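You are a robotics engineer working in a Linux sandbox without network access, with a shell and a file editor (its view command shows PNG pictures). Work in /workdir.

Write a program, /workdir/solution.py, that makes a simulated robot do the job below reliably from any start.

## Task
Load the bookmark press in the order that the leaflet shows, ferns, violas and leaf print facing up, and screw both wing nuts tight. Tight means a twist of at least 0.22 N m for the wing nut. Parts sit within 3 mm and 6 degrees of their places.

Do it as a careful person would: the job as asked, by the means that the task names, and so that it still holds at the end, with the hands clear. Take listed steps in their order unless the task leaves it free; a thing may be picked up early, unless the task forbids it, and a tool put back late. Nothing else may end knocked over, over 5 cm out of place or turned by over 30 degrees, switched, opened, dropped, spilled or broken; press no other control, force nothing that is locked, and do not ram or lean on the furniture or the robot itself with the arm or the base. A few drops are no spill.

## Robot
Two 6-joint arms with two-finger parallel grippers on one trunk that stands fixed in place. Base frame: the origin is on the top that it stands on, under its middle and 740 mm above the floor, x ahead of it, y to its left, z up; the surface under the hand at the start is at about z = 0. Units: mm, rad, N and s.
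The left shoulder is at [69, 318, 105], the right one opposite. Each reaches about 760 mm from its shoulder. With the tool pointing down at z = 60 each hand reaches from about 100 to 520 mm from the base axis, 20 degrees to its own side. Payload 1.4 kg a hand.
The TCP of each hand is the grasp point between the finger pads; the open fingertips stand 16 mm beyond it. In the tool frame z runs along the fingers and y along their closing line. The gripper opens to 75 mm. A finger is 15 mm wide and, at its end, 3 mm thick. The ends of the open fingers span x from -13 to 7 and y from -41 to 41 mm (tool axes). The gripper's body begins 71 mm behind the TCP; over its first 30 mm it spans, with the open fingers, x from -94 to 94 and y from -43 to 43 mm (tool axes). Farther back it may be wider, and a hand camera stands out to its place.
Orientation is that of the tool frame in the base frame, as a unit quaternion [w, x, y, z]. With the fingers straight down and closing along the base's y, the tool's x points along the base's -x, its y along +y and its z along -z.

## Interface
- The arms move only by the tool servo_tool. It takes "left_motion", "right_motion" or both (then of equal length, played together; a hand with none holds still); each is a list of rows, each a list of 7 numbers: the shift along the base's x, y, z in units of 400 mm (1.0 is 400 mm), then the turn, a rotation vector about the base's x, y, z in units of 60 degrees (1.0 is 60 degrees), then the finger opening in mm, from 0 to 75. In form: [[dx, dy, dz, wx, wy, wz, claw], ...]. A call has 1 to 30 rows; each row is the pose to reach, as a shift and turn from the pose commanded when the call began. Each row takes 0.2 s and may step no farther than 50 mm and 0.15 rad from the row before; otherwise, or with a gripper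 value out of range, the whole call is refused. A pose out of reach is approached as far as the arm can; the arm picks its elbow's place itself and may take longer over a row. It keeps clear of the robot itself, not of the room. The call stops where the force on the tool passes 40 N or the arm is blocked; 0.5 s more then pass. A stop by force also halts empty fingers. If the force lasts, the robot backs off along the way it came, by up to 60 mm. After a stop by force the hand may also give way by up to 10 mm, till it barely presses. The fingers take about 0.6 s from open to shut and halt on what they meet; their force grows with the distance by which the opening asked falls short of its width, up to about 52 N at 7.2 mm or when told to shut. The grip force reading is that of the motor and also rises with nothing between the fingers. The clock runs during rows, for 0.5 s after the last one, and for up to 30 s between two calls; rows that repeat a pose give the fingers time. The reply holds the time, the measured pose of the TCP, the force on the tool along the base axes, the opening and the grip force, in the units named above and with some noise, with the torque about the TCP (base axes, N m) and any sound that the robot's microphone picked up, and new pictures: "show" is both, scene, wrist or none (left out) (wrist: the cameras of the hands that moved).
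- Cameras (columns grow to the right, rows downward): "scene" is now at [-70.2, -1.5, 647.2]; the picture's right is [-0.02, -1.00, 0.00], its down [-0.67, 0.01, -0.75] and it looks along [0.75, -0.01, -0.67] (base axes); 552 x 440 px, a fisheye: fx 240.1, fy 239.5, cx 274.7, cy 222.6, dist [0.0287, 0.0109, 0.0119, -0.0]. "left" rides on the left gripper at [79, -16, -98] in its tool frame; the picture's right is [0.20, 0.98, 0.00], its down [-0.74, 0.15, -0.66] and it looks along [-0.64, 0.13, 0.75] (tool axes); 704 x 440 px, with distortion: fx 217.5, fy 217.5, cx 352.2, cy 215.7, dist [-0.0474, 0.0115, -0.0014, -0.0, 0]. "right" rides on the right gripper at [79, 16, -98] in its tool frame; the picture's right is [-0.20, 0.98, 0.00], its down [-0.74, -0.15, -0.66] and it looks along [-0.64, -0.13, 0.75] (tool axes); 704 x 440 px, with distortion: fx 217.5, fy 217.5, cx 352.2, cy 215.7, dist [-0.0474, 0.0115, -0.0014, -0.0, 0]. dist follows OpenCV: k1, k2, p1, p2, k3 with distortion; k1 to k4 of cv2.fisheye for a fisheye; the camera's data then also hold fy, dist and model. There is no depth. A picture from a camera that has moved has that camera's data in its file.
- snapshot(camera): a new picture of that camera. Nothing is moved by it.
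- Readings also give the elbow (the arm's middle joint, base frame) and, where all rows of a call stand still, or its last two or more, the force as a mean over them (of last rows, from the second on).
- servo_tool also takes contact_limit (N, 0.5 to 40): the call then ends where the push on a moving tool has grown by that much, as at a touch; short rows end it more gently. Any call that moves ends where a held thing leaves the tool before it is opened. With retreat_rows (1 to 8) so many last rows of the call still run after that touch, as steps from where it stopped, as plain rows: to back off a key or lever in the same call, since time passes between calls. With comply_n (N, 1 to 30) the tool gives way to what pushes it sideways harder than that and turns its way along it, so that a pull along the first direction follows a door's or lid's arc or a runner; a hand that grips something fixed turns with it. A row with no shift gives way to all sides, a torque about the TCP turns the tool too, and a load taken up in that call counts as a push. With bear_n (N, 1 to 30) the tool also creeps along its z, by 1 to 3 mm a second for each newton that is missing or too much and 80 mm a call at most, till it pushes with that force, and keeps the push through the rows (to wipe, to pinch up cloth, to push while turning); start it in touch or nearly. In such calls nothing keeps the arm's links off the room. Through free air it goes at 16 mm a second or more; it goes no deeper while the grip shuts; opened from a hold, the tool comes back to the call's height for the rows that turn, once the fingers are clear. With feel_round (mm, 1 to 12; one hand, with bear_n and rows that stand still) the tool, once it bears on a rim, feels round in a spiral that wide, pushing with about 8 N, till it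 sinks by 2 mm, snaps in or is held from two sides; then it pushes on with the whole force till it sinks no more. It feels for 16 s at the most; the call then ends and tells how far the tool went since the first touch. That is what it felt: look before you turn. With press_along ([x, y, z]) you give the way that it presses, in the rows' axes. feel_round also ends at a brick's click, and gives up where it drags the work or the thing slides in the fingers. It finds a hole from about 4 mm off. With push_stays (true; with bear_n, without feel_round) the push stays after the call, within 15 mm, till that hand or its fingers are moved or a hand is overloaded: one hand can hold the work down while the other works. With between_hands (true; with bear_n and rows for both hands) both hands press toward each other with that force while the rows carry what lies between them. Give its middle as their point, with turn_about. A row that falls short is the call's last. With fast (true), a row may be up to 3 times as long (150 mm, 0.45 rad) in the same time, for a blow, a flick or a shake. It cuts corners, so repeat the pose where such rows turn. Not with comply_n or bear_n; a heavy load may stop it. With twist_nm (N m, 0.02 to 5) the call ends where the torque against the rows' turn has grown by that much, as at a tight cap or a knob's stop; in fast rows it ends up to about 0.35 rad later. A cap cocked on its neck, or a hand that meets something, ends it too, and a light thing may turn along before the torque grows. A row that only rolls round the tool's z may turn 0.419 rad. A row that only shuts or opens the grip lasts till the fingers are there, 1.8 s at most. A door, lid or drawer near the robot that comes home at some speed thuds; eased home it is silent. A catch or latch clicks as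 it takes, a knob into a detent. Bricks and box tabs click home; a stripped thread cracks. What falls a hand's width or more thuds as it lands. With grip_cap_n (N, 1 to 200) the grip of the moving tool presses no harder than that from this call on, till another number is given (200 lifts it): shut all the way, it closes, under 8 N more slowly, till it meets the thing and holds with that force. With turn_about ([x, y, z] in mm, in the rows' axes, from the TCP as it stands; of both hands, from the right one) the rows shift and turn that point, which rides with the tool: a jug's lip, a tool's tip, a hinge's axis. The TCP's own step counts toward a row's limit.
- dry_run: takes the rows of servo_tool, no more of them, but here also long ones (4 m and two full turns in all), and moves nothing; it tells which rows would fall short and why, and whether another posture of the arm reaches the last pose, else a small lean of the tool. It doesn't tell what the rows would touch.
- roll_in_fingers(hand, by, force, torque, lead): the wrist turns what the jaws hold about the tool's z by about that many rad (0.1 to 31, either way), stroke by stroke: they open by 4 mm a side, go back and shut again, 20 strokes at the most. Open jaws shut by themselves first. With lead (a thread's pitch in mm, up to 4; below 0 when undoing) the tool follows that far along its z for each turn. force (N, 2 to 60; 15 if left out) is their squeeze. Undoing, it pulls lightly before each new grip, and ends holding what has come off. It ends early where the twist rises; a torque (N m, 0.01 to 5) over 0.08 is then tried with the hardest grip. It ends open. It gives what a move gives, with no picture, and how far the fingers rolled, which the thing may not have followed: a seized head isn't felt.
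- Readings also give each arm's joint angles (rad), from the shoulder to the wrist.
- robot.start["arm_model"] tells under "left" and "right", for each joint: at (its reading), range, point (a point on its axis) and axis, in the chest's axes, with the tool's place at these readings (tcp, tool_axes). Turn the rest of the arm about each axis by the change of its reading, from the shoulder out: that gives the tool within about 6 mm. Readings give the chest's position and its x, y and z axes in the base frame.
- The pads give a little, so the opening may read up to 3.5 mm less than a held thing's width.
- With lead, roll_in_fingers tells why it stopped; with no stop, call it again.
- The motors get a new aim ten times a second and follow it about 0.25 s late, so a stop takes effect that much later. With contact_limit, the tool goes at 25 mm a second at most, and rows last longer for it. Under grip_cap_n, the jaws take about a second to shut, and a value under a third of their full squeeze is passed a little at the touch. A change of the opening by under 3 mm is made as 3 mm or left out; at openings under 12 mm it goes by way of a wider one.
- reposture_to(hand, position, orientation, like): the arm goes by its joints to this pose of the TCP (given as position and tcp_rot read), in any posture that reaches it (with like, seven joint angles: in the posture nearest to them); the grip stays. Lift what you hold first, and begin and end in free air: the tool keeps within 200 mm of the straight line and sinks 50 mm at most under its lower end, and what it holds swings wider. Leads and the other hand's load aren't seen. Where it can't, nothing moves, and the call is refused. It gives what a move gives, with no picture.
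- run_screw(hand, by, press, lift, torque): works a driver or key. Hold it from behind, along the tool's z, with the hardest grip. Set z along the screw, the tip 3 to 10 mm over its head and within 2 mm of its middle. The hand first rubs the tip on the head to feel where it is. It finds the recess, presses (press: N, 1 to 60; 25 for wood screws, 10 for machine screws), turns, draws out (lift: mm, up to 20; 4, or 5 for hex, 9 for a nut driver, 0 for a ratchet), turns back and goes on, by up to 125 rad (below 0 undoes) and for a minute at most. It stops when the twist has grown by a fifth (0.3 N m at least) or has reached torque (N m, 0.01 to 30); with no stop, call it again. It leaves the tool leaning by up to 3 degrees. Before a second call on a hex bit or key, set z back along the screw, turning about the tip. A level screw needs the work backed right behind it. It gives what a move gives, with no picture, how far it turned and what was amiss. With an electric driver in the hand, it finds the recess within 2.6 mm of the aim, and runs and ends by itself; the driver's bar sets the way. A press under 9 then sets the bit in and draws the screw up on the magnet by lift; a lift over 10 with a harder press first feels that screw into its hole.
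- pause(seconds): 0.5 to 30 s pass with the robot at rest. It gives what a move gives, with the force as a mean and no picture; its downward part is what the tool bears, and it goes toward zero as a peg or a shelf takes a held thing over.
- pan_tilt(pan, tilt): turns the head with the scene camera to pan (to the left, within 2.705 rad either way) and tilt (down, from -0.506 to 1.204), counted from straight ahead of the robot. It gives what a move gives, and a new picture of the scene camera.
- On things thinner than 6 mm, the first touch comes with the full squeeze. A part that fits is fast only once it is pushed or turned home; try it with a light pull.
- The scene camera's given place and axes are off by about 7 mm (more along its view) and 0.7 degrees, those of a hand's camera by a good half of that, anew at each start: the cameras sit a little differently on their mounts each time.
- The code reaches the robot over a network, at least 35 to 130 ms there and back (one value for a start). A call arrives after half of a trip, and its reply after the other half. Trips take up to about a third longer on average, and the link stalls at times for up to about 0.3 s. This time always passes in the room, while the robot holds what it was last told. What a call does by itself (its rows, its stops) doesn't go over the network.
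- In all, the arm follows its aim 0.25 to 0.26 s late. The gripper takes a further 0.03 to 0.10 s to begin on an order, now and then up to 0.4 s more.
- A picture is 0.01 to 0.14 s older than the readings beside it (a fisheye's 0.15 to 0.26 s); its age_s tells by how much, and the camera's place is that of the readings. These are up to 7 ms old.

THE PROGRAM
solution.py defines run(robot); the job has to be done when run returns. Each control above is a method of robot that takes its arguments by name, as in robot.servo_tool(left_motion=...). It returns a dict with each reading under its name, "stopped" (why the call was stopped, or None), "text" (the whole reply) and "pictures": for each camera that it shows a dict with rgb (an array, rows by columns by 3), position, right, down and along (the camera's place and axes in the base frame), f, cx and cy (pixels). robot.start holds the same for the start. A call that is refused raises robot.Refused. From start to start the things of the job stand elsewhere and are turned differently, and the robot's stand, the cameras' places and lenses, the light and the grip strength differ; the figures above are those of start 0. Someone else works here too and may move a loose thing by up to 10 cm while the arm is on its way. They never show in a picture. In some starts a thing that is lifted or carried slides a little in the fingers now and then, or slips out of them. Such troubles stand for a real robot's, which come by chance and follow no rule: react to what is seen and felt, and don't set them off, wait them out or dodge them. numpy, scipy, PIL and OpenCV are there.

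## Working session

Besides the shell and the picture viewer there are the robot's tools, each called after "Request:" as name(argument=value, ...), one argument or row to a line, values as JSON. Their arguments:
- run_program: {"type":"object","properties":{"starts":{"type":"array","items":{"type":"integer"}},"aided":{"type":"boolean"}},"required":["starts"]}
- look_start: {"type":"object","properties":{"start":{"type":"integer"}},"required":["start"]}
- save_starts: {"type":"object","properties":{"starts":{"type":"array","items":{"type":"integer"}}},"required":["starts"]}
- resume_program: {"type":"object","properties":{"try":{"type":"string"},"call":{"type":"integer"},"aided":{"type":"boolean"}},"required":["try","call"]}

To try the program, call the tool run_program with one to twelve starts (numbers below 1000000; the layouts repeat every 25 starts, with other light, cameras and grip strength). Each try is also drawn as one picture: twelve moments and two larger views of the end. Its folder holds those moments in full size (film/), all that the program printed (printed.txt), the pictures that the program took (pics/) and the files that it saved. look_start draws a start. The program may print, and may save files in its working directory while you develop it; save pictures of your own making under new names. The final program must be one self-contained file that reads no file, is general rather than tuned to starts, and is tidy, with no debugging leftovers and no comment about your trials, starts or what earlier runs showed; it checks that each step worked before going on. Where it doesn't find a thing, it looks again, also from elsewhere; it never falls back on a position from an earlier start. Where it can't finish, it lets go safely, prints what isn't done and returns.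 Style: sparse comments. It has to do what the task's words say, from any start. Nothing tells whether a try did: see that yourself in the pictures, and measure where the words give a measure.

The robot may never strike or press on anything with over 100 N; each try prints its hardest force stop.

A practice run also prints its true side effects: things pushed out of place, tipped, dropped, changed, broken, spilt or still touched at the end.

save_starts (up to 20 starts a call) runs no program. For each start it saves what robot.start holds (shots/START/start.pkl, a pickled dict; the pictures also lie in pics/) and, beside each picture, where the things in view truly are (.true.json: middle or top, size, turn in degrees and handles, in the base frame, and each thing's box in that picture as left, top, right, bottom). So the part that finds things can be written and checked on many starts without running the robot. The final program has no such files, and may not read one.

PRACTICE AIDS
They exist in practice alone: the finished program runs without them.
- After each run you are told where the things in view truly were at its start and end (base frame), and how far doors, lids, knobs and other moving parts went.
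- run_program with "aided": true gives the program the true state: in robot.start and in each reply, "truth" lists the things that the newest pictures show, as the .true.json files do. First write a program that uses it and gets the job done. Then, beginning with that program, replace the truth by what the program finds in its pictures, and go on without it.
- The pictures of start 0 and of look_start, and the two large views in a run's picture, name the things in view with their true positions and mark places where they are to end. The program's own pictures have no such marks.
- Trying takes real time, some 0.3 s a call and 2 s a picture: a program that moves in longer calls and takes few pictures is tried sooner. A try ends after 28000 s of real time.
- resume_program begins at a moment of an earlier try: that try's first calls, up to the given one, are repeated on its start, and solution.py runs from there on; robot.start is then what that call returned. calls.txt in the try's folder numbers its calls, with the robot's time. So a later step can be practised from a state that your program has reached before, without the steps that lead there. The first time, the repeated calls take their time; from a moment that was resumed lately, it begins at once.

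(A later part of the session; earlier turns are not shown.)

Request:
run_program(
  starts=[0,1,3,4,7,10],
  aided=true,
)

```text
start 0: the program ran to its end; ended at 1347 s after 889 calls; force stops 0; side effects: none; picture: runs/030_start0/film.png
truly, at the start (base frame, mm): bookmark press base middle [309.0, 313.0, 29.0], turned 97.0 degrees; fern blotter middle [498.0, 478.0, 18.0], turned -34.0 degrees; corrugated spacer middle [228.0, 100.0, 18.0], turned -48.0 degrees; viola blotter middle [453.0, 412.0, 18.0], turned -34.0 degrees; corrugated spacer middle [543.0, 545.0, 18.0], turned -34.0 degrees; press top board middle [168.0, 47.0, 22.0], turned -48.0 degrees; wide washer middle [397.0, 204.0, 19.0], turned -133.0 degrees; wing nut middle [388.0, 46.0, 9.0], turned 154.0 degrees; wing nut middle [542.0, 180.0, 9.0], turned 72.0 degrees; yard pilea middle [199.0, -475.0, 98.0], turned 153.0 degrees; blotter rest middle [498.0, 478.0, 8.0], turned -124.0 degrees; leaflet middle [587.0, -29.0, 133.0], turned -131.0 degrees; press board rest middle [198.0, 74.0, 8.0], turned -138.0 degrees
truly, at the end (base frame, mm): bookmark press base middle [320.0, 310.0, 29.0], turned 96.0 degrees; fern blotter middle [320.0, 310.0, 20.0], turned -84.0 degrees; corrugated spacer middle [320.0, 309.0, 24.0], turned -84.0 degrees; viola blotter middle [320.0, 309.0, 28.0], turned -84.0 degrees; corrugated spacer middle [320.0, 310.0, 32.0], turned 97.0 degrees; press top board middle [320.0, 310.0, 40.0], turned -83.0 degrees; wide washer middle [329.0, 229.0, 47.0], turned -166.0 degrees; wing nut middle [310.0, 392.0, 58.0], turned -3.0 degrees; wing nut middle [329.0, 229.0, 58.0], turned -40.0 degrees; wing nut board middle [382.0, 188.0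, 10.0], turned -134.0 degrees; press board rest middle [198.0, 74.0, 8.0], turned -138.0 degrees; yard pilea middle [199.0, -475.0, 98.0], turned 153.0 degrees; blotter rest middle [498.0, 478.0, 8.0], turned -124.0 degrees; leaflet middle [587.0, -29.0, 133.0], turned -131.0 degrees
#46 search spacer
#242 TROUBLE the fingers missed the nut pick_up/fetch/thread_on/start_nut/screw
#254 search nut
#562 stroke True 18 gap 2.60 F 30.80 17 24 29 30 31 49
#574 drag nut True
#579 search nut
#583 drag nut True
#886 stroke True 18 gap 2.60 F 29.80 21 26 30 27 31 37 39
The press is loaded and both wing nuts are tight.
cpu 166 MB 612

start 1: the program ran to its end; ended at 1274 s after 807 calls; force stops 0; side effects: none; picture: runs/030_start1/film.png
truly, at the start (base frame, mm): bookmark press base middle [277.0, 88.0, 29.0], turned -87.0 degrees; fern blotter middle [329.0, 334.0, 18.0], turned 7.0 degrees; corrugated spacer middle [353.0, -92.0, 18.0], turned -18.0 degrees; viola blotter middle [340.0, 255.0, 18.0], turned 7.0 degrees; corrugated spacer middle [319.0, 413.0, 18.0], turned 7.0 degrees; press top board middle [394.0, -236.0, 9.0], turned -134.0 degrees; wide washer middle [380.0, 101.0, 19.0], turned -89.0 degrees; wide washer middle [381.0, 57.0, 19.0], turned -89.0 degrees; wing nut middle [205.0, 136.0, 9.0], turned -60.0 degrees; wing nut middle [199.0, -1.0, 9.0], turned -70.0 degrees; blotter rest middle [329.0, 334.0, 8.0], turned -83.0 degrees; press board rest middle [341.0, -130.0, 8.0], turned -108.0 degrees; wing nut board middle [381.0, 79.0, 10.0], turned -89.0 degrees; leaflet middle [624.0, 72.0, 133.0], turned -94.0 degrees; yard pilea middle [677.0, -495.0, 98.0], turned -162.0 degrees
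truly, at the end (base frame, mm): bookmark press base middle [270.0, 77.0, 29.0], turned -93.0 degrees; fern blotter middle [269.0, 77.0, 20.0], turned -93.0 degrees; corrugated spacer middle [270.0, 77.0, 32.0], turned -93.0 degrees; viola blotter middle [270.0, 77.0, 28.0], turned -93.0 degrees; corrugated spacer middle [270.0, 77.0, 24.0], turned -93.0 degrees; press top board middle [269.0, 77.0, 40.0], turned -93.0 degrees; wide washer middle [274.0, 159.0, 47.0], turned -44.0 degrees; wide washer middle [265.0, -5.0, 47.0], turned -70.0 degrees; wing nut middle [274.0, 159.0, 58.0], turned -73.0 degrees; wing nut middle [265.0, -5.0, 58.0], turned 34.0 degrees; wing nut board middle [379.0, 79.0, 10.0], turned -90.0 degrees; press board rest middle [341.0, -130.0, 8.0], turned -108.0 degrees; blotter rest middle [329.0, 334.0, 8.0], turned -83.0 degrees; leaflet middle [624.0, 72.0, 133.0], turned -94.0 degrees
#179 search washer
#563 stroke True 18 gap 2.60 F 29.90 19 19 25 27 28 26 28 33 30 33 34
#579 TROUBLE the left arm was stopped: stopped in row 1 (left hand): the held thing left the tool; the commanded pose is now the measured one run/_logged_run/creep/set_down/lay_aside
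#582 search nut
#804 stroke True 18 gap 2.30 F 27.80 -5 14 19 26 33 31 26 33 33 29 34
The press is loaded and both wing nuts are tight.
cpu 141 MB 597

start 3: the program ran to its end; ended at 691 s after 401 calls; force stops 0; side effects: none; picture: runs/030_start3/film.png
truly, at the start (base frame, mm): bookmark press base middle [253.0, 282.0, 29.0], turned 176.0 degrees; fern blotter middle [435.0, 434.0, 18.0], turned -38.0 degrees; corrugated spacer middle [248.0, 83.0, 18.0], turned -56.0 degrees; viola blotter middle [386.0, 371.0, 18.0], turned -38.0 degrees; corrugated spacer middle [484.0, 497.0, 18.0], turned -38.0 degrees; press top board middle [209.0, 32.0, 22.0], turned -51.0 degrees; wide washer middle [450.0, 159.0, 19.0], turned -113.0 degrees; wide washer middle [433.0, 119.0, 19.0], turned -113.0 degrees; wing nut middle [514.0, 201.0, 9.0], turned 50.0 degrees; wing nut middle [123.0, -17.0, 9.0], turned 31.0 degrees; blotter rest middle [435.0, 434.0, 8.0], turned -128.0 degrees; wing nut board middle [442.0, 139.0, 10.0], turned -113.0 degrees; press board rest middle [215.0, 60.0, 8.0], turned -146.0 degrees; leaflet middle [616.0, 7.0, 133.0], turned -137.0 degrees; yard pilea middle [199.0, -475.0, 98.0], turned 153.0 degrees
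truly, at the end (base frame, mm): bookmark press base middle [316.0, 263.0, 29.0], turned 163.0 degrees; fern blotter middle [317.0, 263.0, 20.0], turned -17.0 degrees; corrugated spacer middle [317.0, 262.0, 24.0], turned -17.0 degrees; viola blotter middle [316.0, 263.0, 28.0], turned -17.0 degrees; corrugated spacer middle [317.0, 263.0, 32.0], turned -16.0 degrees; press top board middle [317.0, 264.0, 40.0], turned -17.0 degrees; wide washer middle [395.0, 239.0, 47.0], turned 29.0 degrees; wide washer middle [238.0, 287.0, 47.0], turned 4.0 degrees; wing nut middle [199.0, 186.0, 8.0], turned -113.0 degrees; wing nut middle [227.0, -98.0, 8.0], turned -179.0 degrees; press board rest middle [208.0, 47.0, 8.0], turned -142.0 degrees; blotter rest middle [435.0, 434.0, 8.0], turned -128.0 degrees; wing nut board middle [441.0, 139.0, 10.0], turned -113.0 degrees; leaflet middle [616.0, 7.0, 133.0], turned -137.0 degrees; yard pilea middle [199.0, -475.0, 98.0], turned 153.0 degrees
#56 moved press [-64.0 14.8 0.1 -0.2 0.1 -12.9]
#280 search nut
#295 drag nut True
#317 drag nut True
#328 drag nut True
#340 drag nut True
#346 search nut
#350 drag nut True
#355 search nut
#361 TROUBLE the nut cannot be taken fetch/thread_on/start_nut/screw/attempt
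#376 TROUBLE there is no place for the nut lay_aside/fetch/thread_on/start_nut/screw
#389 TROUBLE the right arm was stopped: out of reach run/_logged_run/drive/travel/drag
#391 TROUBLE the right arm was stopped: out of reach run/_logged_run/drive/travel/drag
#397 TROUBLE the right arm was stopped: out of reach run/_logged_run/drive/travel/drag
Stopped because the right arm was stopped: out of reach. Not done: screw a wing nut tight, screw a wing nut tight, put the press back.
cpu 144 MB 565

start 4: the program ran to its end; ended at 934 s after 562 calls; force stops 0; side effects: none; picture: runs/030_start4/film.png
truly, at the start (base frame, mm): bookmark press base middle [285.0, -94.0, 29.0], turned -93.0 degrees; fern blotter middle [232.0, 179.0, 18.0], turned -14.0 degrees; corrugated spacer middle [298.0, -289.0, 18.0], turned 9.0 degrees; viola blotter middle [212.0, 102.0, 18.0], turned -14.0 degrees; corrugated spacer middle [251.0, 257.0, 18.0], turned -14.0 degrees; press top board middle [238.0, -367.0, 20.0], turned -12.0 degrees; wide washer middle [388.0, -35.0, 19.0], turned -86.0 degrees; wide washer middle [391.0, -79.0, 19.0], turned -86.0 degrees; wing nut middle [190.0, -140.0, 9.0], turned 164.0 degrees; wing nut middle [433.0, -44.0, 9.0], turned 36.0 degrees; press board rest middle [304.0, -329.0, 8.0], turned -81.0 degrees; blotter rest middle [232.0, 179.0, 8.0], turned -104.0 degrees; wing nut board middle [389.0, -57.0, 10.0], turned -86.0 degrees; leaflet middle [615.0, -107.0, 133.0], turned -81.0 degrees; yard pothos middle [687.0, 505.0, 87.0], turned -95.0 degrees
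truly, at the end (base frame, mm): bookmark press base middle [277.0, -86.0, 29.0], turned -95.0 degrees; fern blotter middle [277.0, -86.0, 20.0], turned -95.0 degrees; corrugated spacer middle [277.0, -86.0, 24.0], turned 85.0 degrees; viola blotter middle [277.0, -86.0, 28.0], turned 85.0 degrees; corrugated spacer middle [277.0, -86.0, 32.0], turned -95.0 degrees; press top board middle [277.0, -86.0, 40.0], turned 85.0 degrees; wide washer middle [270.0, -168.0, 47.0], turned -18.0 degrees; wide washer middle [284.0, -4.0, 47.0], turned 0.0 degrees; wing nut middle [285.0, -4.0, 58.0], turned -79.0 degrees; press board rest middle [304.0, -329.0, 8.0], turned -81.0 degrees; blotter rest middle [230.0, 182.0, 8.0], turned -104.0 degrees; wing nut board middle [389.0, -57.0, 10.0], turned -86.0 degrees; leaflet middle [615.0, -107.0, 133.0], turned -81.0 degrees
#43 search top
#559 stroke True 18 gap 2.50 F 31.20 11 29 33 38 34
#560 drag nut False
#560 TROUBLE the nut cannot be taken fetch/thread_on/start_nut/screw/attempt
#560 drag nut False
#560 TROUBLE the nut cannot be taken fetch/thread_on/start_nut/screw/attempt
#560 drag nut False
#560 TROUBLE the nut cannot be taken fetch/thread_on/start_nut/screw/attempt
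#560 drag nut False
#560 TROUBLE the nut cannot be taken fetch/thread_on/start_nut/screw/attempt
#560 drag nut False
#560 TROUBLE the nut cannot be taken fetch/thread_on/start_nut/screw/attempt
Stopped because the nut cannot be taken. Not done: screw a wing nut tight, put the press back.
cpu 157 MB 568

start 7: the program ran to its end; ended at 508 s after 275 calls; force stops 0; side effects: none; picture: runs/030_start7/film.png
truly, at the start (base frame, mm): bookmark press base middle [281.0, 272.0, 29.0], turned -44.0 degrees; fern blotter middle [530.0, 446.0, 18.0], turned -25.0 degrees; corrugated spacer middle [255.0, 103.0, 18.0], turned -46.0 degrees; viola blotter middle [496.0, 374.0, 18.0], turned -25.0 degrees; corrugated spacer middle [564.0, 519.0, 18.0], turned -25.0 degrees; press top board middle [178.0, -59.0, 6.0], turned 139.0 degrees; wide washer middle [415.0, 182.0, 19.0], turned -143.0 degrees; wide washer middle [380.0, 155.0, 19.0], turned -143.0 degrees; wing nut middle [478.0, 168.0, 9.0], turned -85.0 degrees; wing nut middle [231.0, 228.0, 9.0], turned 85.0 degrees; wing nut board middle [398.0, 168.0, 10.0], turned -143.0 degrees; blotter rest middle [530.0, 446.0, 8.0], turned -115.0 degrees; press board rest middle [226.0, 75.0, 8.0], turned -136.0 degrees; leaflet middle [587.0, 45.0, 133.0], turned -131.0 degrees; yard pilea middle [199.0, -475.0, 98.0], turned 153.0 degrees
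truly, at the end (base frame, mm): bookmark press base middle [281.0, 272.0, 29.0], turned -44.0 degrees; fern blotter middle [280.0, 272.0, 20.0], turned -44.0 degrees; corrugated spacer middle [280.0, 271.0, 24.0], turned -44.0 degrees; viola blotter middle [281.0, 271.0, 28.0], turned -44.0 degrees; corrugated spacer middle [280.0, 273.0, 32.0], turned -44.0 degrees; press top board middle [280.0, 272.0, 40.0], turned 136.0 degrees; wide washer middle [339.0, 215.0, 47.0], turned -160.0 degrees; wide washer middle [221.0, 329.0, 47.0], turned -113.0 degrees; wing nut middle [478.0, 168.0, 9.0], turned -85.0 degrees; wing nut middle [173.0, 196.0, 7.0], turned 27.0 degrees; press board rest middle [226.0, 75.0, 8.0], turned -136.0 degrees; wing nut board middle [398.0, 168.0, 10.0], turned -143.0 degrees; blotter rest middle [530.0, 446.0, 8.0], turned -115.0 degrees; leaflet middle [587.0, 45.0, 133.0], turned -131.0 degrees
#33 search spacer
#216 drag nut False
#228 drag nut True
#228 drag nut False
#252 TROUBLE the right arm was stopped: out of reach run/_logged_run/drive/travel/drag
#256 drag nut False
#260 drag nut True
#260 drag nut False
#271 drag nut True
#271 drag nut False
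#271 drag nut False
#271 TROUBLE the nut cannot be taken fetch/thread_on/start_nut/screw/attempt
#273 drag nut False
#273 drag nut False
#273 TROUBLE the nut cannot be taken fetch/thread_on/start_nut/screw/attempt
#273 drag nut False
#273 drag nut False
#273 TROUBLE the nut cannot be taken fetch/thread_on/start_nut/screw/attempt
#273 drag nut False
#273 drag nut False
#273 TROUBLE the nut cannot be taken fetch/thread_on/start_nut/screw/attempt
Stopped because the nut cannot be taken. Not done: screw a wing nut tight, screw a wing nut tight, put the press back.
cpu 134 MB 487

start 10: the program ran to its end; ended at 815 s after 400 calls; force stops 0; side effects: none; picture: runs/030_start10/film.png
truly, at the start (base frame, mm): bookmark press base middle [295.0, -263.0, 29.0], turned -90.0 degrees; fern blotter middle [352.0, -21.0, 18.0], turned -3.0 degrees; corrugated spacer middle [194.0, -470.0, 18.0], turned 23.0 degrees; viola blotter middle [348.0, -101.0, 18.0], turned -3.0 degrees; corrugated spacer middle [356.0, 59.0, 18.0], turned -3.0 degrees; press top board middle [318.0, -542.0, 16.0], turned 38.0 degrees; wide washer middle [397.0, -321.0, 19.0], turned -91.0 degrees; wide washer middle [397.0, -365.0, 19.0], turned -91.0 degrees; wing nut middle [414.0, -245.0, 15.0], turned -114.0 degrees; wing nut board middle [397.0, -343.0, 10.0], turned -91.0 degrees; leaflet middle [635.0, -288.0, 133.0], turned -88.0 degrees; yard pothos middle [687.0, 305.0, 87.0], turned -95.0 degrees; blotter rest middle [352.0, -21.0, 8.0], turned -93.0 degrees; press board rest middle [210.0, -507.0, 8.0], turned -67.0 degrees
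truly, at the end (base frame, mm): bookmark press base middle [297.0, -266.0, 29.0], turned -91.0 degrees; fern blotter middle [296.0, -267.0, 20.0], turned 90.0 degrees; corrugated spacer middle [296.0, -266.0, 24.0], turned 90.0 degrees; viola blotter middle [297.0, -266.0, 28.0], turned 90.0 degrees; corrugated spacer middle [297.0, -267.0, 32.0], turned 90.0 degrees; press top board middle [297.0, -266.0, 40.0], turned -91.0 degrees; wide washer middle [297.0, -185.0, 47.0], turned 14.0 degrees; wide washer middle [296.0, -348.0, 47.0], turned 142.0 degrees; wing nut middle [147.0, -367.0, 7.0], turned -80.0 degrees; wing nut middle [353.0, -206.0, 7.0], turned -150.0 degrees; press board rest middle [210.0, -507.0, 8.0], turned -67.0 degrees; wing nut board middle [385.0, -344.0, 10.0], turned -83.0 degrees; blotter rest middle [352.0, -21.0, 8.0], turned -93.0 degrees
#63 search spacer
#132 search top
#166 TROUBLE the right arm was stopped: stopped in row 7 (right hand): the held thing left the tool; the commanded pose is now the measured one run/_logged_run/glide/pick_up/fetch
#167 search fern
#357 TROUBLE the fingers missed the nut pick_up/fetch/thread_on/start_nut/screw
#373 drag nut True
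#385 drag nut True
#385 drag nut False
#387 TROUBLE the left arm was stopped: out of reach run/_logged_run/drive/travel/drag
#391 drag nut False
#392 TROUBLE the left arm was stopped: out of reach run/_logged_run/drive/travel/drag
#395 TROUBLE a pose is out of reach glide/recover/attempt/run/run
#395 drag nut False
#395 drag nut False
#395 TROUBLE the nut cannot be taken fetch/thread_on/start_nut/screw/attempt
#396 TROUBLE a pose is out of reach glide/recover/attempt/run/run
#396 drag nut False
#396 drag nut False
#396 TROUBLE the nut cannot be taken fetch/thread_on/start_nut/screw/attempt
#397 TROUBLE a pose is out of reach glide/recover/attempt/run/run
Stopped because the nut cannot be taken. Not done: screw a wing nut tight, screw a wing nut tight, put the press back.
cpu 230 MB 596
```

```bash
cd /workdir && ls && wc -l src/* dev/*.py && cat src/a_geometry.py src/b_models.py
```

```text
a.png
b.png
dev
maps.png
maps.py
pics
runs
shots
solution.py
src
start0
survey.py
   177 src/a_geometry.py
   163 src/b_models.py
   200 src/c_vision.py
   183 src/d_search.py
   185 src/e_hand.py
   138 src/f_survey.py
   139 src/g_room.py
   112 src/h_watch.py
   260 src/i_find.py
   258 src/j_carry.py
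   364 src/k_press.py
  2286 dev/_sol.py
  2167 dev/all.py
     4 dev/build.py
    35 dev/e1.py
    26 dev/e10.py
    17 dev/e11.py
    14 dev/e12.py
    22 dev/e13.py
    26 dev/e14.py
    21 dev/e2.py
    29 dev/e3.py
    11 dev/e4.py
    16 dev/e5.py
    96 dev/e6.py
    21 dev/e7.py
    25 dev/e8.py
    26 dev/e9.py
     9 dev/ed.py
    14 dev/grid.py
    17 dev/kin0.py
    15 dev/leaf.py
    40 dev/lib.py
    14 dev/mont.py
   107 dev/old_plates.py
    54 dev/p1.py
     8 dev/rd.py
    34 dev/replay.py
    12 dev/t1.py
    16 dev/t10.py
    19 dev/t11.py
    32 dev/t12.py
     9 dev/t13.py
     4 dev/t14.py
     6 dev/t15.py
    11 dev/t16.py
    22 dev/t17.py
    10 dev/t18.py
    29 dev/t19.py
    39 dev/t2.py
    19 dev/t20.py
    27 dev/t21.py
    22 dev/t3.py
    34 dev/t4.py
    13 dev/t5.py
    43 dev/t6.py
    17 dev/t7.py
    40 dev/t8.py
    16 dev/t9.py
    27 dev/tail_log.py
    20 dev/v0.py
    42 dev/v1.py
    20 dev/v2.py
    24 dev/v3.py
     5 dev/v4.py
    23 dev/v5.py
     8 dev/v6.py
    18 dev/v7.py
    11 dev/v8.py
    21 dev/w1.py
     9 dev/w2.py
    10 dev/w3.py
    88 dev/x_exp.py
    52 dev/x_lib.py
    10 dev/x_say.py
    16 dev/x_score.py
    59 dev/x_trace.py
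    34 dev/x_truth.py
  8270 total
"""Loads the bookmark press and tightens its wing nuts. Units: mm, rad, N."""
import copy
import itertools
from collections import namedtuple
from contextlib import suppress
from functools import lru_cache, partial

import cv2
import numpy as np
from scipy.linalg import block_diag
from scipy.sparse.csgraph import dijkstra
from scipy.spatial.distance import cdist
from scipy.spatial.transform import Rotation

DEG = np.pi / 180
X, Y, Z = np.eye(3)


class Trouble(Exception):
    """A step did not work; it may be tried again."""


# ---------------------------------------------------------------- geometry

def grid(*values):
    return np.array(list(itertools.product(*values)), float).T


def rot(vector):
    vector = np.asarray(vector, float)
    return Rotation.from_rotvec(vector.reshape(-1, 3)).as_matrix().reshape(vector.shape[:-1] + (3, 3))


def pose(position=(0, 0, 0), axes=np.eye(3)):
    position = np.asarray(position, float)
    T = np.zeros(np.broadcast_shapes(position.shape[:-1], axes.shape[:-2]) + (4, 4))
    T[..., :3, :3], T[..., :3, 3], T[..., 3, 3] = axes, position, 1
    return T


def shift(x=0., y=0., z=0.):
    return pose(np.stack(np.broadcast_arrays(x, y, z), -1))


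def turn(axis, angle):
    return pose(axes=rot(np.multiply.outer(angle, axis)))


def inv(T):
    back = np.swapaxes(T[..., :3, :3], -1, -2)
    return pose(-(back @ T[..., :3, 3:])[..., 0], back)


def exp6(step):
    step = np.asarray(step, float)
    return pose(step[..., :3], rot(step[..., 3:]))


def log6(T):
    turned = Rotation.from_matrix(T[..., :3, :3].reshape(-1, 3, 3)).as_rotvec()
    return np.concatenate([T[..., :3, 3], turned.reshape(T.shape[:-2] + (3,))], -1)


def adjoint(T):
    """Carries a small step from the frame T into the frame that T is given in."""
    axes = T[:3, :3]
    return np.block([[axes, np.cross(T[:3, 3], axes.T).T], [0 * axes, axes]])


def apply(T, points):
    return np.asarray(points, float) @ np.swapaxes(T[..., :3, :3], -1, -2) + (
        T[..., None, :3, 3] if T.ndim > 2 else T[:3, 3])


def norm(vectors):
    return np.linalg.norm(vectors, axis=-1)


def unit(vectors):
    return vectors / (norm(vectors)[..., None] + 1e-12)


def wrap(angle, period=2 * np.pi):
    return (angle + period / 2) % period - period / 2


def level(x, y, z, yaw):
    return shift(x, y, z) @ turn(Z, yaw)


def yaw_of(T):
    return np.arctan2(T[..., 1, 0], T[..., 0, 0])


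def between(A, B, parts):
    turned = log6(pose(axes=B[:3, :3] @ A[:3, :3].T))[3:]
    parts = np.asarray(parts, float)[:, None]
    return pose(A[:3, 3] + parts * (B[:3, 3] - A[:3, 3]), rot(parts * turned) @ A[:3, :3])


DOWN = turn(Y, np.pi)


def downward(yaw=0., pitch=0., lean=0.):
    """Tool axes with the fingers down and the camera looking toward yaw; pitch raises the camera's side."""
    return turn(Z, yaw) @ turn(X, lean) @ turn(Y, pitch) @ DOWN


# ---------------------------------------------------------------- kinematics

SHOULDER_OUT, UPPER_ARM, FOREARM, FOREARM_BEND, WRIST_LINK = 20., 264., 252.25, .24, 74.
WRIST_TO_TCP = np.array([44., 0., 166.3])
LOWEST = np.array([-2.5, -1.536, .45, -1.536, .3, -2.059])
HIGHEST = np.array([2.5, 2.059, 3.054, 1.536, 2.84, 2.059])
STIFFNESS = np.array([80, 80, 80, 10, 10, 10]) * 1000.


def forward(q, foot):
    """Tool poses and the points shoulder, elbow, forearm's end and wrist for joint angles q."""
    out = np.stack([np.cos(q[..., 0]), np.sin(q[..., 0]), 0 * q[..., 0]], -1)
    pitches = np.cumsum(q[..., 1:4], -1)
    points = [foot + SHOULDER_OUT * out]
    for length, pitch in zip((UPPER_ARM, FOREARM, WRIST_LINK), np.moveaxis(pitches - [0, FOREARM_BEND, 0], -1, 0)):
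        points.append(points[-1] + length * (np.sin(pitch)[..., None] * out + np.cos(pitch)[..., None] * Z))
    axes = (rot(q[..., :1] * Z) @ rot(pitches[..., 2:] * Y) @ rot((q[..., 4:5] - np.pi / 2) * X)
            @ rot(q[..., 5:] * Z))
    return pose(points[-1] + axes @ WRIST_TO_TCP, axes), np.stack(points, -2)


def inverse(T, foot):
    axes = T[..., :3, :3]
    wrist = T[..., :3, 3] - axes @ WRIST_TO_TCP - foot
    heading = np.arctan2(wrist[..., 1], wrist[..., 0])
    local = rot(-heading[..., None] * Z) @ axes
    pitch = np.arctan2(local[..., 0, 2], local[..., 2, 2]) % (2 * np.pi)
    swing = np.arccos(np.clip(local[..., 1, 2], -1, 1))
    roll = np.arctan2(local[..., 1, 0], local[..., 1, 1])
    out = norm(wrist[..., :2]) - SHOULDER_OUT - WRIST_LINK * np.sin(pitch)
    up = wrist[..., 2] - WRIST_LINK * np.cos(pitch)
    bend = np.arccos(np.clip((out ** 2 + up ** 2 - UPPER_ARM ** 2 - FOREARM ** 2) / (2 * UPPER_ARM * FOREARM), -1, 1))
    lift = np.arctan2(out, up) - np.arctan2(FOREARM * np.sin(bend), UPPER_ARM + FOREARM * np.cos(bend))
    elbow = bend + FOREARM_BEND
    return np.stack([heading, lift, elbow, pitch - lift - elbow, swing, roll], -1)


def joint_room(q):
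    return np.minimum(q - LOWEST, HIGHEST - q).min(-1)


# Errors of an arm: joint zeros, place and tilt of its foot, seat of the gripper, sag at three joints, camera seat.
ERROR_SPREAD = np.r_[np.array([1, .7, .7, 2.5, 2, 3]) * DEG, 9, 4, 2.5, .5 * DEG, .7 * DEG, .7, .7, 1, [.25 * DEG] * 3,
                     [.25 * DEG] * 3, .2, .2, .2, [.25 * DEG] * 3]
SAG, PLAY = np.array([.3, .75, .55]) * DEG, .1 * DEG


def joint_errors(q, slack, errors):
    extra, sag = np.zeros(q.shape) + errors[:6], SAG + errors[17:20]
    extra[..., 0] += slack * PLAY
    extra[..., 1] += sag[0] * np.sin(q[..., 1])
    extra[..., 3] += sag[1] * np.sin(q[..., 1:4].sum(-1))
    extra[..., 4] += sag[2] * np.cos(q[..., 4])
    return extra


def foot_error(foot, errors):
    return pose(foot + errors[6:9], rot(np.r_[errors[9:11], 0])) @ pose(-foot)


def true_tool(q, slack, foot, errors):
    return foot_error(foot, errors) @ forward(q + joint_errors(q, slack, errors), foot)[0] @ exp6(errors[11:17])


def joints_for(T, foot, errors):
    q = inverse(inv(foot_error(foot, errors)) @ T @ inv(exp6(errors[11:17])), foot)
    return q - joint_errors(q - joint_errors(q, 0, errors), 0, errors)


# ---------------------------------------------------------------- shapes of the things

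PLATE = np.array([100., 25.])
STUD_X, STUD_RADIUS, STUD_TOP, HOLE_RADIUS, BASE_TOP, REST_TOP = 82., 4., 58., 4.7, 18., 16.
WASHER_RADIUS, WASHER_HOLE, WASHER_THICK, WASHER_X, WASHER_TOP, BOARD_TOP = 12., 4.5, 2., 22., 20., 8.
HUB_RADIUS, BORE_RADIUS, HUB_HEIGHT, WING_THICK, WING_WIDEST, NUT_HEIGHT = 8.3, 4.2, 10., 3., 13.5, 21.
PITCH = 1.25
WING = np.array([(8.3, 2.7), (12.3, 3.5), (18.8, 9.8), (19.9, 13.5), (18.7, 19), (16.8, 20.8), (11.6, 20.3),
                 (7.4, 10.3)])
THICKNESS = {'fern': 4., 'viola': 4., 'spacer': 4., 'top': 12.}
WASHER_SEATS = shift((-WASHER_X, WASHER_X), 0, WASHER_TOP)
LEAFLET = np.array([210., 148.5])
LEAFLET_LEAN = turn(X, 63 * DEG) @ shift(y=LEAFLET[1])
TIP = 15.7
FINGER_OUTLINE = np.array([(-35.8, 0, -25), (-6.4, 0, 14.5), (4.7, 0, 15), (6.7, 2.1, TIP), (6.75, 7.3, -12.8),
                           (6.6, 23, -50)])


def edge_rows(points, along, outward, darker=0., weight=1.):
    """Edge samples: point, direction, the way out of the face, whether the face is the darker side, weight."""
    rows = np.zeros((len(points), 11))
    rows[:, :3], rows[:, 3:6], rows[:, 6:9], rows[:, 9], rows[:, 10] = points, along, outward, darker, weight
    return rows


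def segment(a, b, outward, count, **kind):
    a, b = np.asarray(a, float), np.asarray(b, float)
    return edge_rows(a + np.outer((np.arange(count) + .5) / count, b - a), unit(b - a), outward, **kind)


def ring(centre, radius, count, **kind):
    angles = np.arange(count) * 2 * np.pi / count
    out = np.c_[np.cos(angles), np.sin(angles), 0 * angles]
    return edge_rows(centre + radius * out, np.cross(Z, out), out, **kind)


def slab_edges(half, top, bottom, eye, step=5., **kind):
    rows = []
    for (normal, along, reach, length), side in itertools.product(((X, Y, *half), (Y, X, *half[::-1])), (1, -1)):
        middle, count = side * reach * normal, max(12, int(2 * length / step))
        facing = side * eye @ normal > reach + 5
        for z in (top, bottom) if facing and top - bottom > 5 else (top,):
            rows.append(segment(middle - length * along + z * Z, middle + length * along + z * Z, side * normal,
                                count, **(dict(weight=.6) if facing else kind)))
    return rows


def cylinder_sides(centre, radius, low, high, eye, count, **kind):
    toward = (eye - centre) * [1, 1, 0]
    if norm(toward) < radius + 6:
        return []
    back = radius / norm(toward)
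    normals = [back * unit(toward) + side * np.sqrt(1 - back ** 2) * np.cross(Z, unit(toward)) for side in (1, -1)]
    return [segment(centre + radius * n + low * Z, centre + radius * n + high * Z, n, count, **kind) for n in normals]


def far_half(rows, eye, share=0.):
    return rows[(rows[:, 6:9] * unit(eye - rows[:, :3])).sum(1) < share]


def plate_edges(thickness):
    def edges(eye):
        holes = [ring(side * STUD_X * X, HOLE_RADIUS, 16, darker=.6, weight=1.3) for side in (1, -1)]
        return np.vstack(slab_edges(PLATE, 0, -thickness, eye) + holes)
    return edges


def stud_edges(side, low, eye):
    centre = side * STUD_X * X
    count = int(np.clip((STUD_TOP - low) / 3, 6, 12))
    return cylinder_sides(centre, STUD_RADIUS - .2, low + 1, STUD_TOP - 1, eye, count, weight=1.3) + [
        far_half(ring(centre + (STUD_TOP - .3) * Z, STUD_RADIUS - .3, 16, weight=1.3), eye, .1)]


def press_edges(height, nuts=()):
    def edges(eye):
        studs = [rows for side in (1, -1) if side not in nuts for rows in stud_edges(side, height, eye)]
        return np.vstack(slab_edges(PLATE, height - .3, 0, eye, darker=.6 * (height == BASE_TOP)) + studs)
    return edges


def washer_edges(eye):
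    return np.vstack([ring(0 * Z, WASHER_RADIUS, 32), ring(0 * Z, WASHER_HOLE, 12, weight=.7)])


def board_edges(eye):
    return np.vstack(slab_edges((95., 25.), BOARD_TOP, 0, eye, darker=.4))


def nut_edges(eye):
    rows = cylinder_sides(0 * Z, HUB_RADIUS, 0, HUB_HEIGHT, eye, 6)
    for z, seen in ((0, eye[2] < 0), (HUB_HEIGHT, eye[2] > HUB_HEIGHT)):
        rim = ring(z * Z, HUB_RADIUS, 24)
        if not seen:
            rim = rim[(rim[:, 6:9] * (eye - rim[:, :3])).sum(1) > 0]
        rows += [rim, ring(z * Z, BORE_RADIUS, 14)] if seen else [rim]
    for side, (a, b) in itertools.product((1, -1), zip(WING[:-1], WING[1:])):
        a, b = np.array([side * a[0], 0, a[1]]), np.array([side * b[0], 0, b[1]])
        outward = side * np.cross(Y, unit(b - a))
        face = np.sign(eye[1]) * (-1 if outward @ (eye - a) > 0 else 1) * WING_THICK / 2 * Y
        rows.append(segment(a + face, b + face, outward, max(2, int(norm(b - a) / 1.6))))
    rows = np.vstack(rows)
    sight = rows[:, None, :3] + np.arange(1.5, 36, 1.5)[:, None] * unit(eye - rows[:, :3])[:, None]
    return rows[~in_nut(sight, -.4).any(1)]


def in_nut(points, margin=0.):
    x, y, z = np.moveaxis(points, -1, 0)
    hub = (np.hypot(x, y) < HUB_RADIUS + margin) & (abs(z - HUB_HEIGHT / 2) < HUB_HEIGHT / 2 + margin)
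    wing = abs(y) < WING_THICK / 2 + margin
    for a, b in zip(WING, np.roll(WING, -1, 0)):
        along = unit(b - a)
        wing &= (abs(x) - a[0]) * along[1] - (z - a[1]) * along[0] < margin
    return hub | wing


NUT_BODY = np.vstack([ring(z * Z, HUB_RADIUS - 1, 8)[:, :3] for z in (1, 5, 9)] + [
    np.insert(WING + inward * (WING.mean(0) - WING), 1, 0, 1) * [side, 1, 1] for side in (1, -1) for inward in (.12, .5)])


def leaflet_edges(eye):
    return np.vstack(slab_edges(LEAFLET, 0, 0, eye, step=10.))


def finger_edges(gap):
    rows = []
    for side in (1, -1):
        corners = FINGER_OUTLINE * [1, side, 1] + side * gap / 2 * Y
        for i, (count, outward) in enumerate(((12, -X), (5, Z), (2, Z), (9, side * Y), (7, side * Y))):
            rows.append(segment(corners[i], corners[i + 1], outward, count, darker=1.))
    return lambda eye: np.vstack(rows)


def box_corners(low, high):
    return np.array(list(itertools.product(*zip(low, high))), float)


def gripper_hulls(gap):
    hulls = [box_corners((-60, -50, -105), (8, 50, -77))]
    for side in (1, -1):
        tip = np.vstack([FINGER_OUTLINE[1:5], (-27, 0, -13), (-27, 7, -13)])
        root = np.vstack([tip[3:], (7, 0, -13), (7, 24, -52), (7, 0, -70), (7, 24, -76), (-70, 0, -70), (-70, 24, -70)])
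        hulls += [part * [1, side, 1] + side * gap / 2 * Y for part in (tip, root)]
    return hulls + [box_corners((-20, gap / 2 - 40, -80), (7, gap / 2 + 24, -68))]


def press_boxes(height, nuts=()):
    studs = [((x - 4, -4, 0), (x + 4, 4, STUD_TOP)) for x in (-STUD_X, STUD_X)]
    return [((-100, -25, 0), (100, 25, height))] + studs + [
        ((side * STUD_X - 20, -20, height), (side * STUD_X + 20, 20, STUD_TOP + NUT_HEIGHT)) for side in nuts]


SHAPES = {kind: (plate_edges(thick), [((-100, -25, -thick), (100, 25, 0))]) for kind, thick in THICKNESS.items()}
SHAPES.update(
    base=(press_edges(BASE_TOP), press_boxes(BASE_TOP)),
    board=(board_edges, [((-95, -25, 0), (95, 25, BOARD_TOP))] + [
        ((x - 4, -4, 0), (x + 4, 4, 22)) for x in (-75, -WASHER_X, WASHER_X, 75)]),
    washer=(washer_edges, [((-12, -12, -WASHER_THICK), (12, 12, 0))]),
    nut=(nut_edges, [((-8, -8, 0), (8, 8, HUB_HEIGHT)), ((-20, -1.5, 4), (20, 1.5, NUT_HEIGHT))]),
    leaflet=(leaflet_edges, [((-218, -155, -150), (218, 156, 8))]),
    rest=(None, [((-70, -38, 0), (70, 38, 3.5))] + [((x - 4, -38, 0), (x + 4, 38, REST_TOP)) for x in (-50, 50)]))
```

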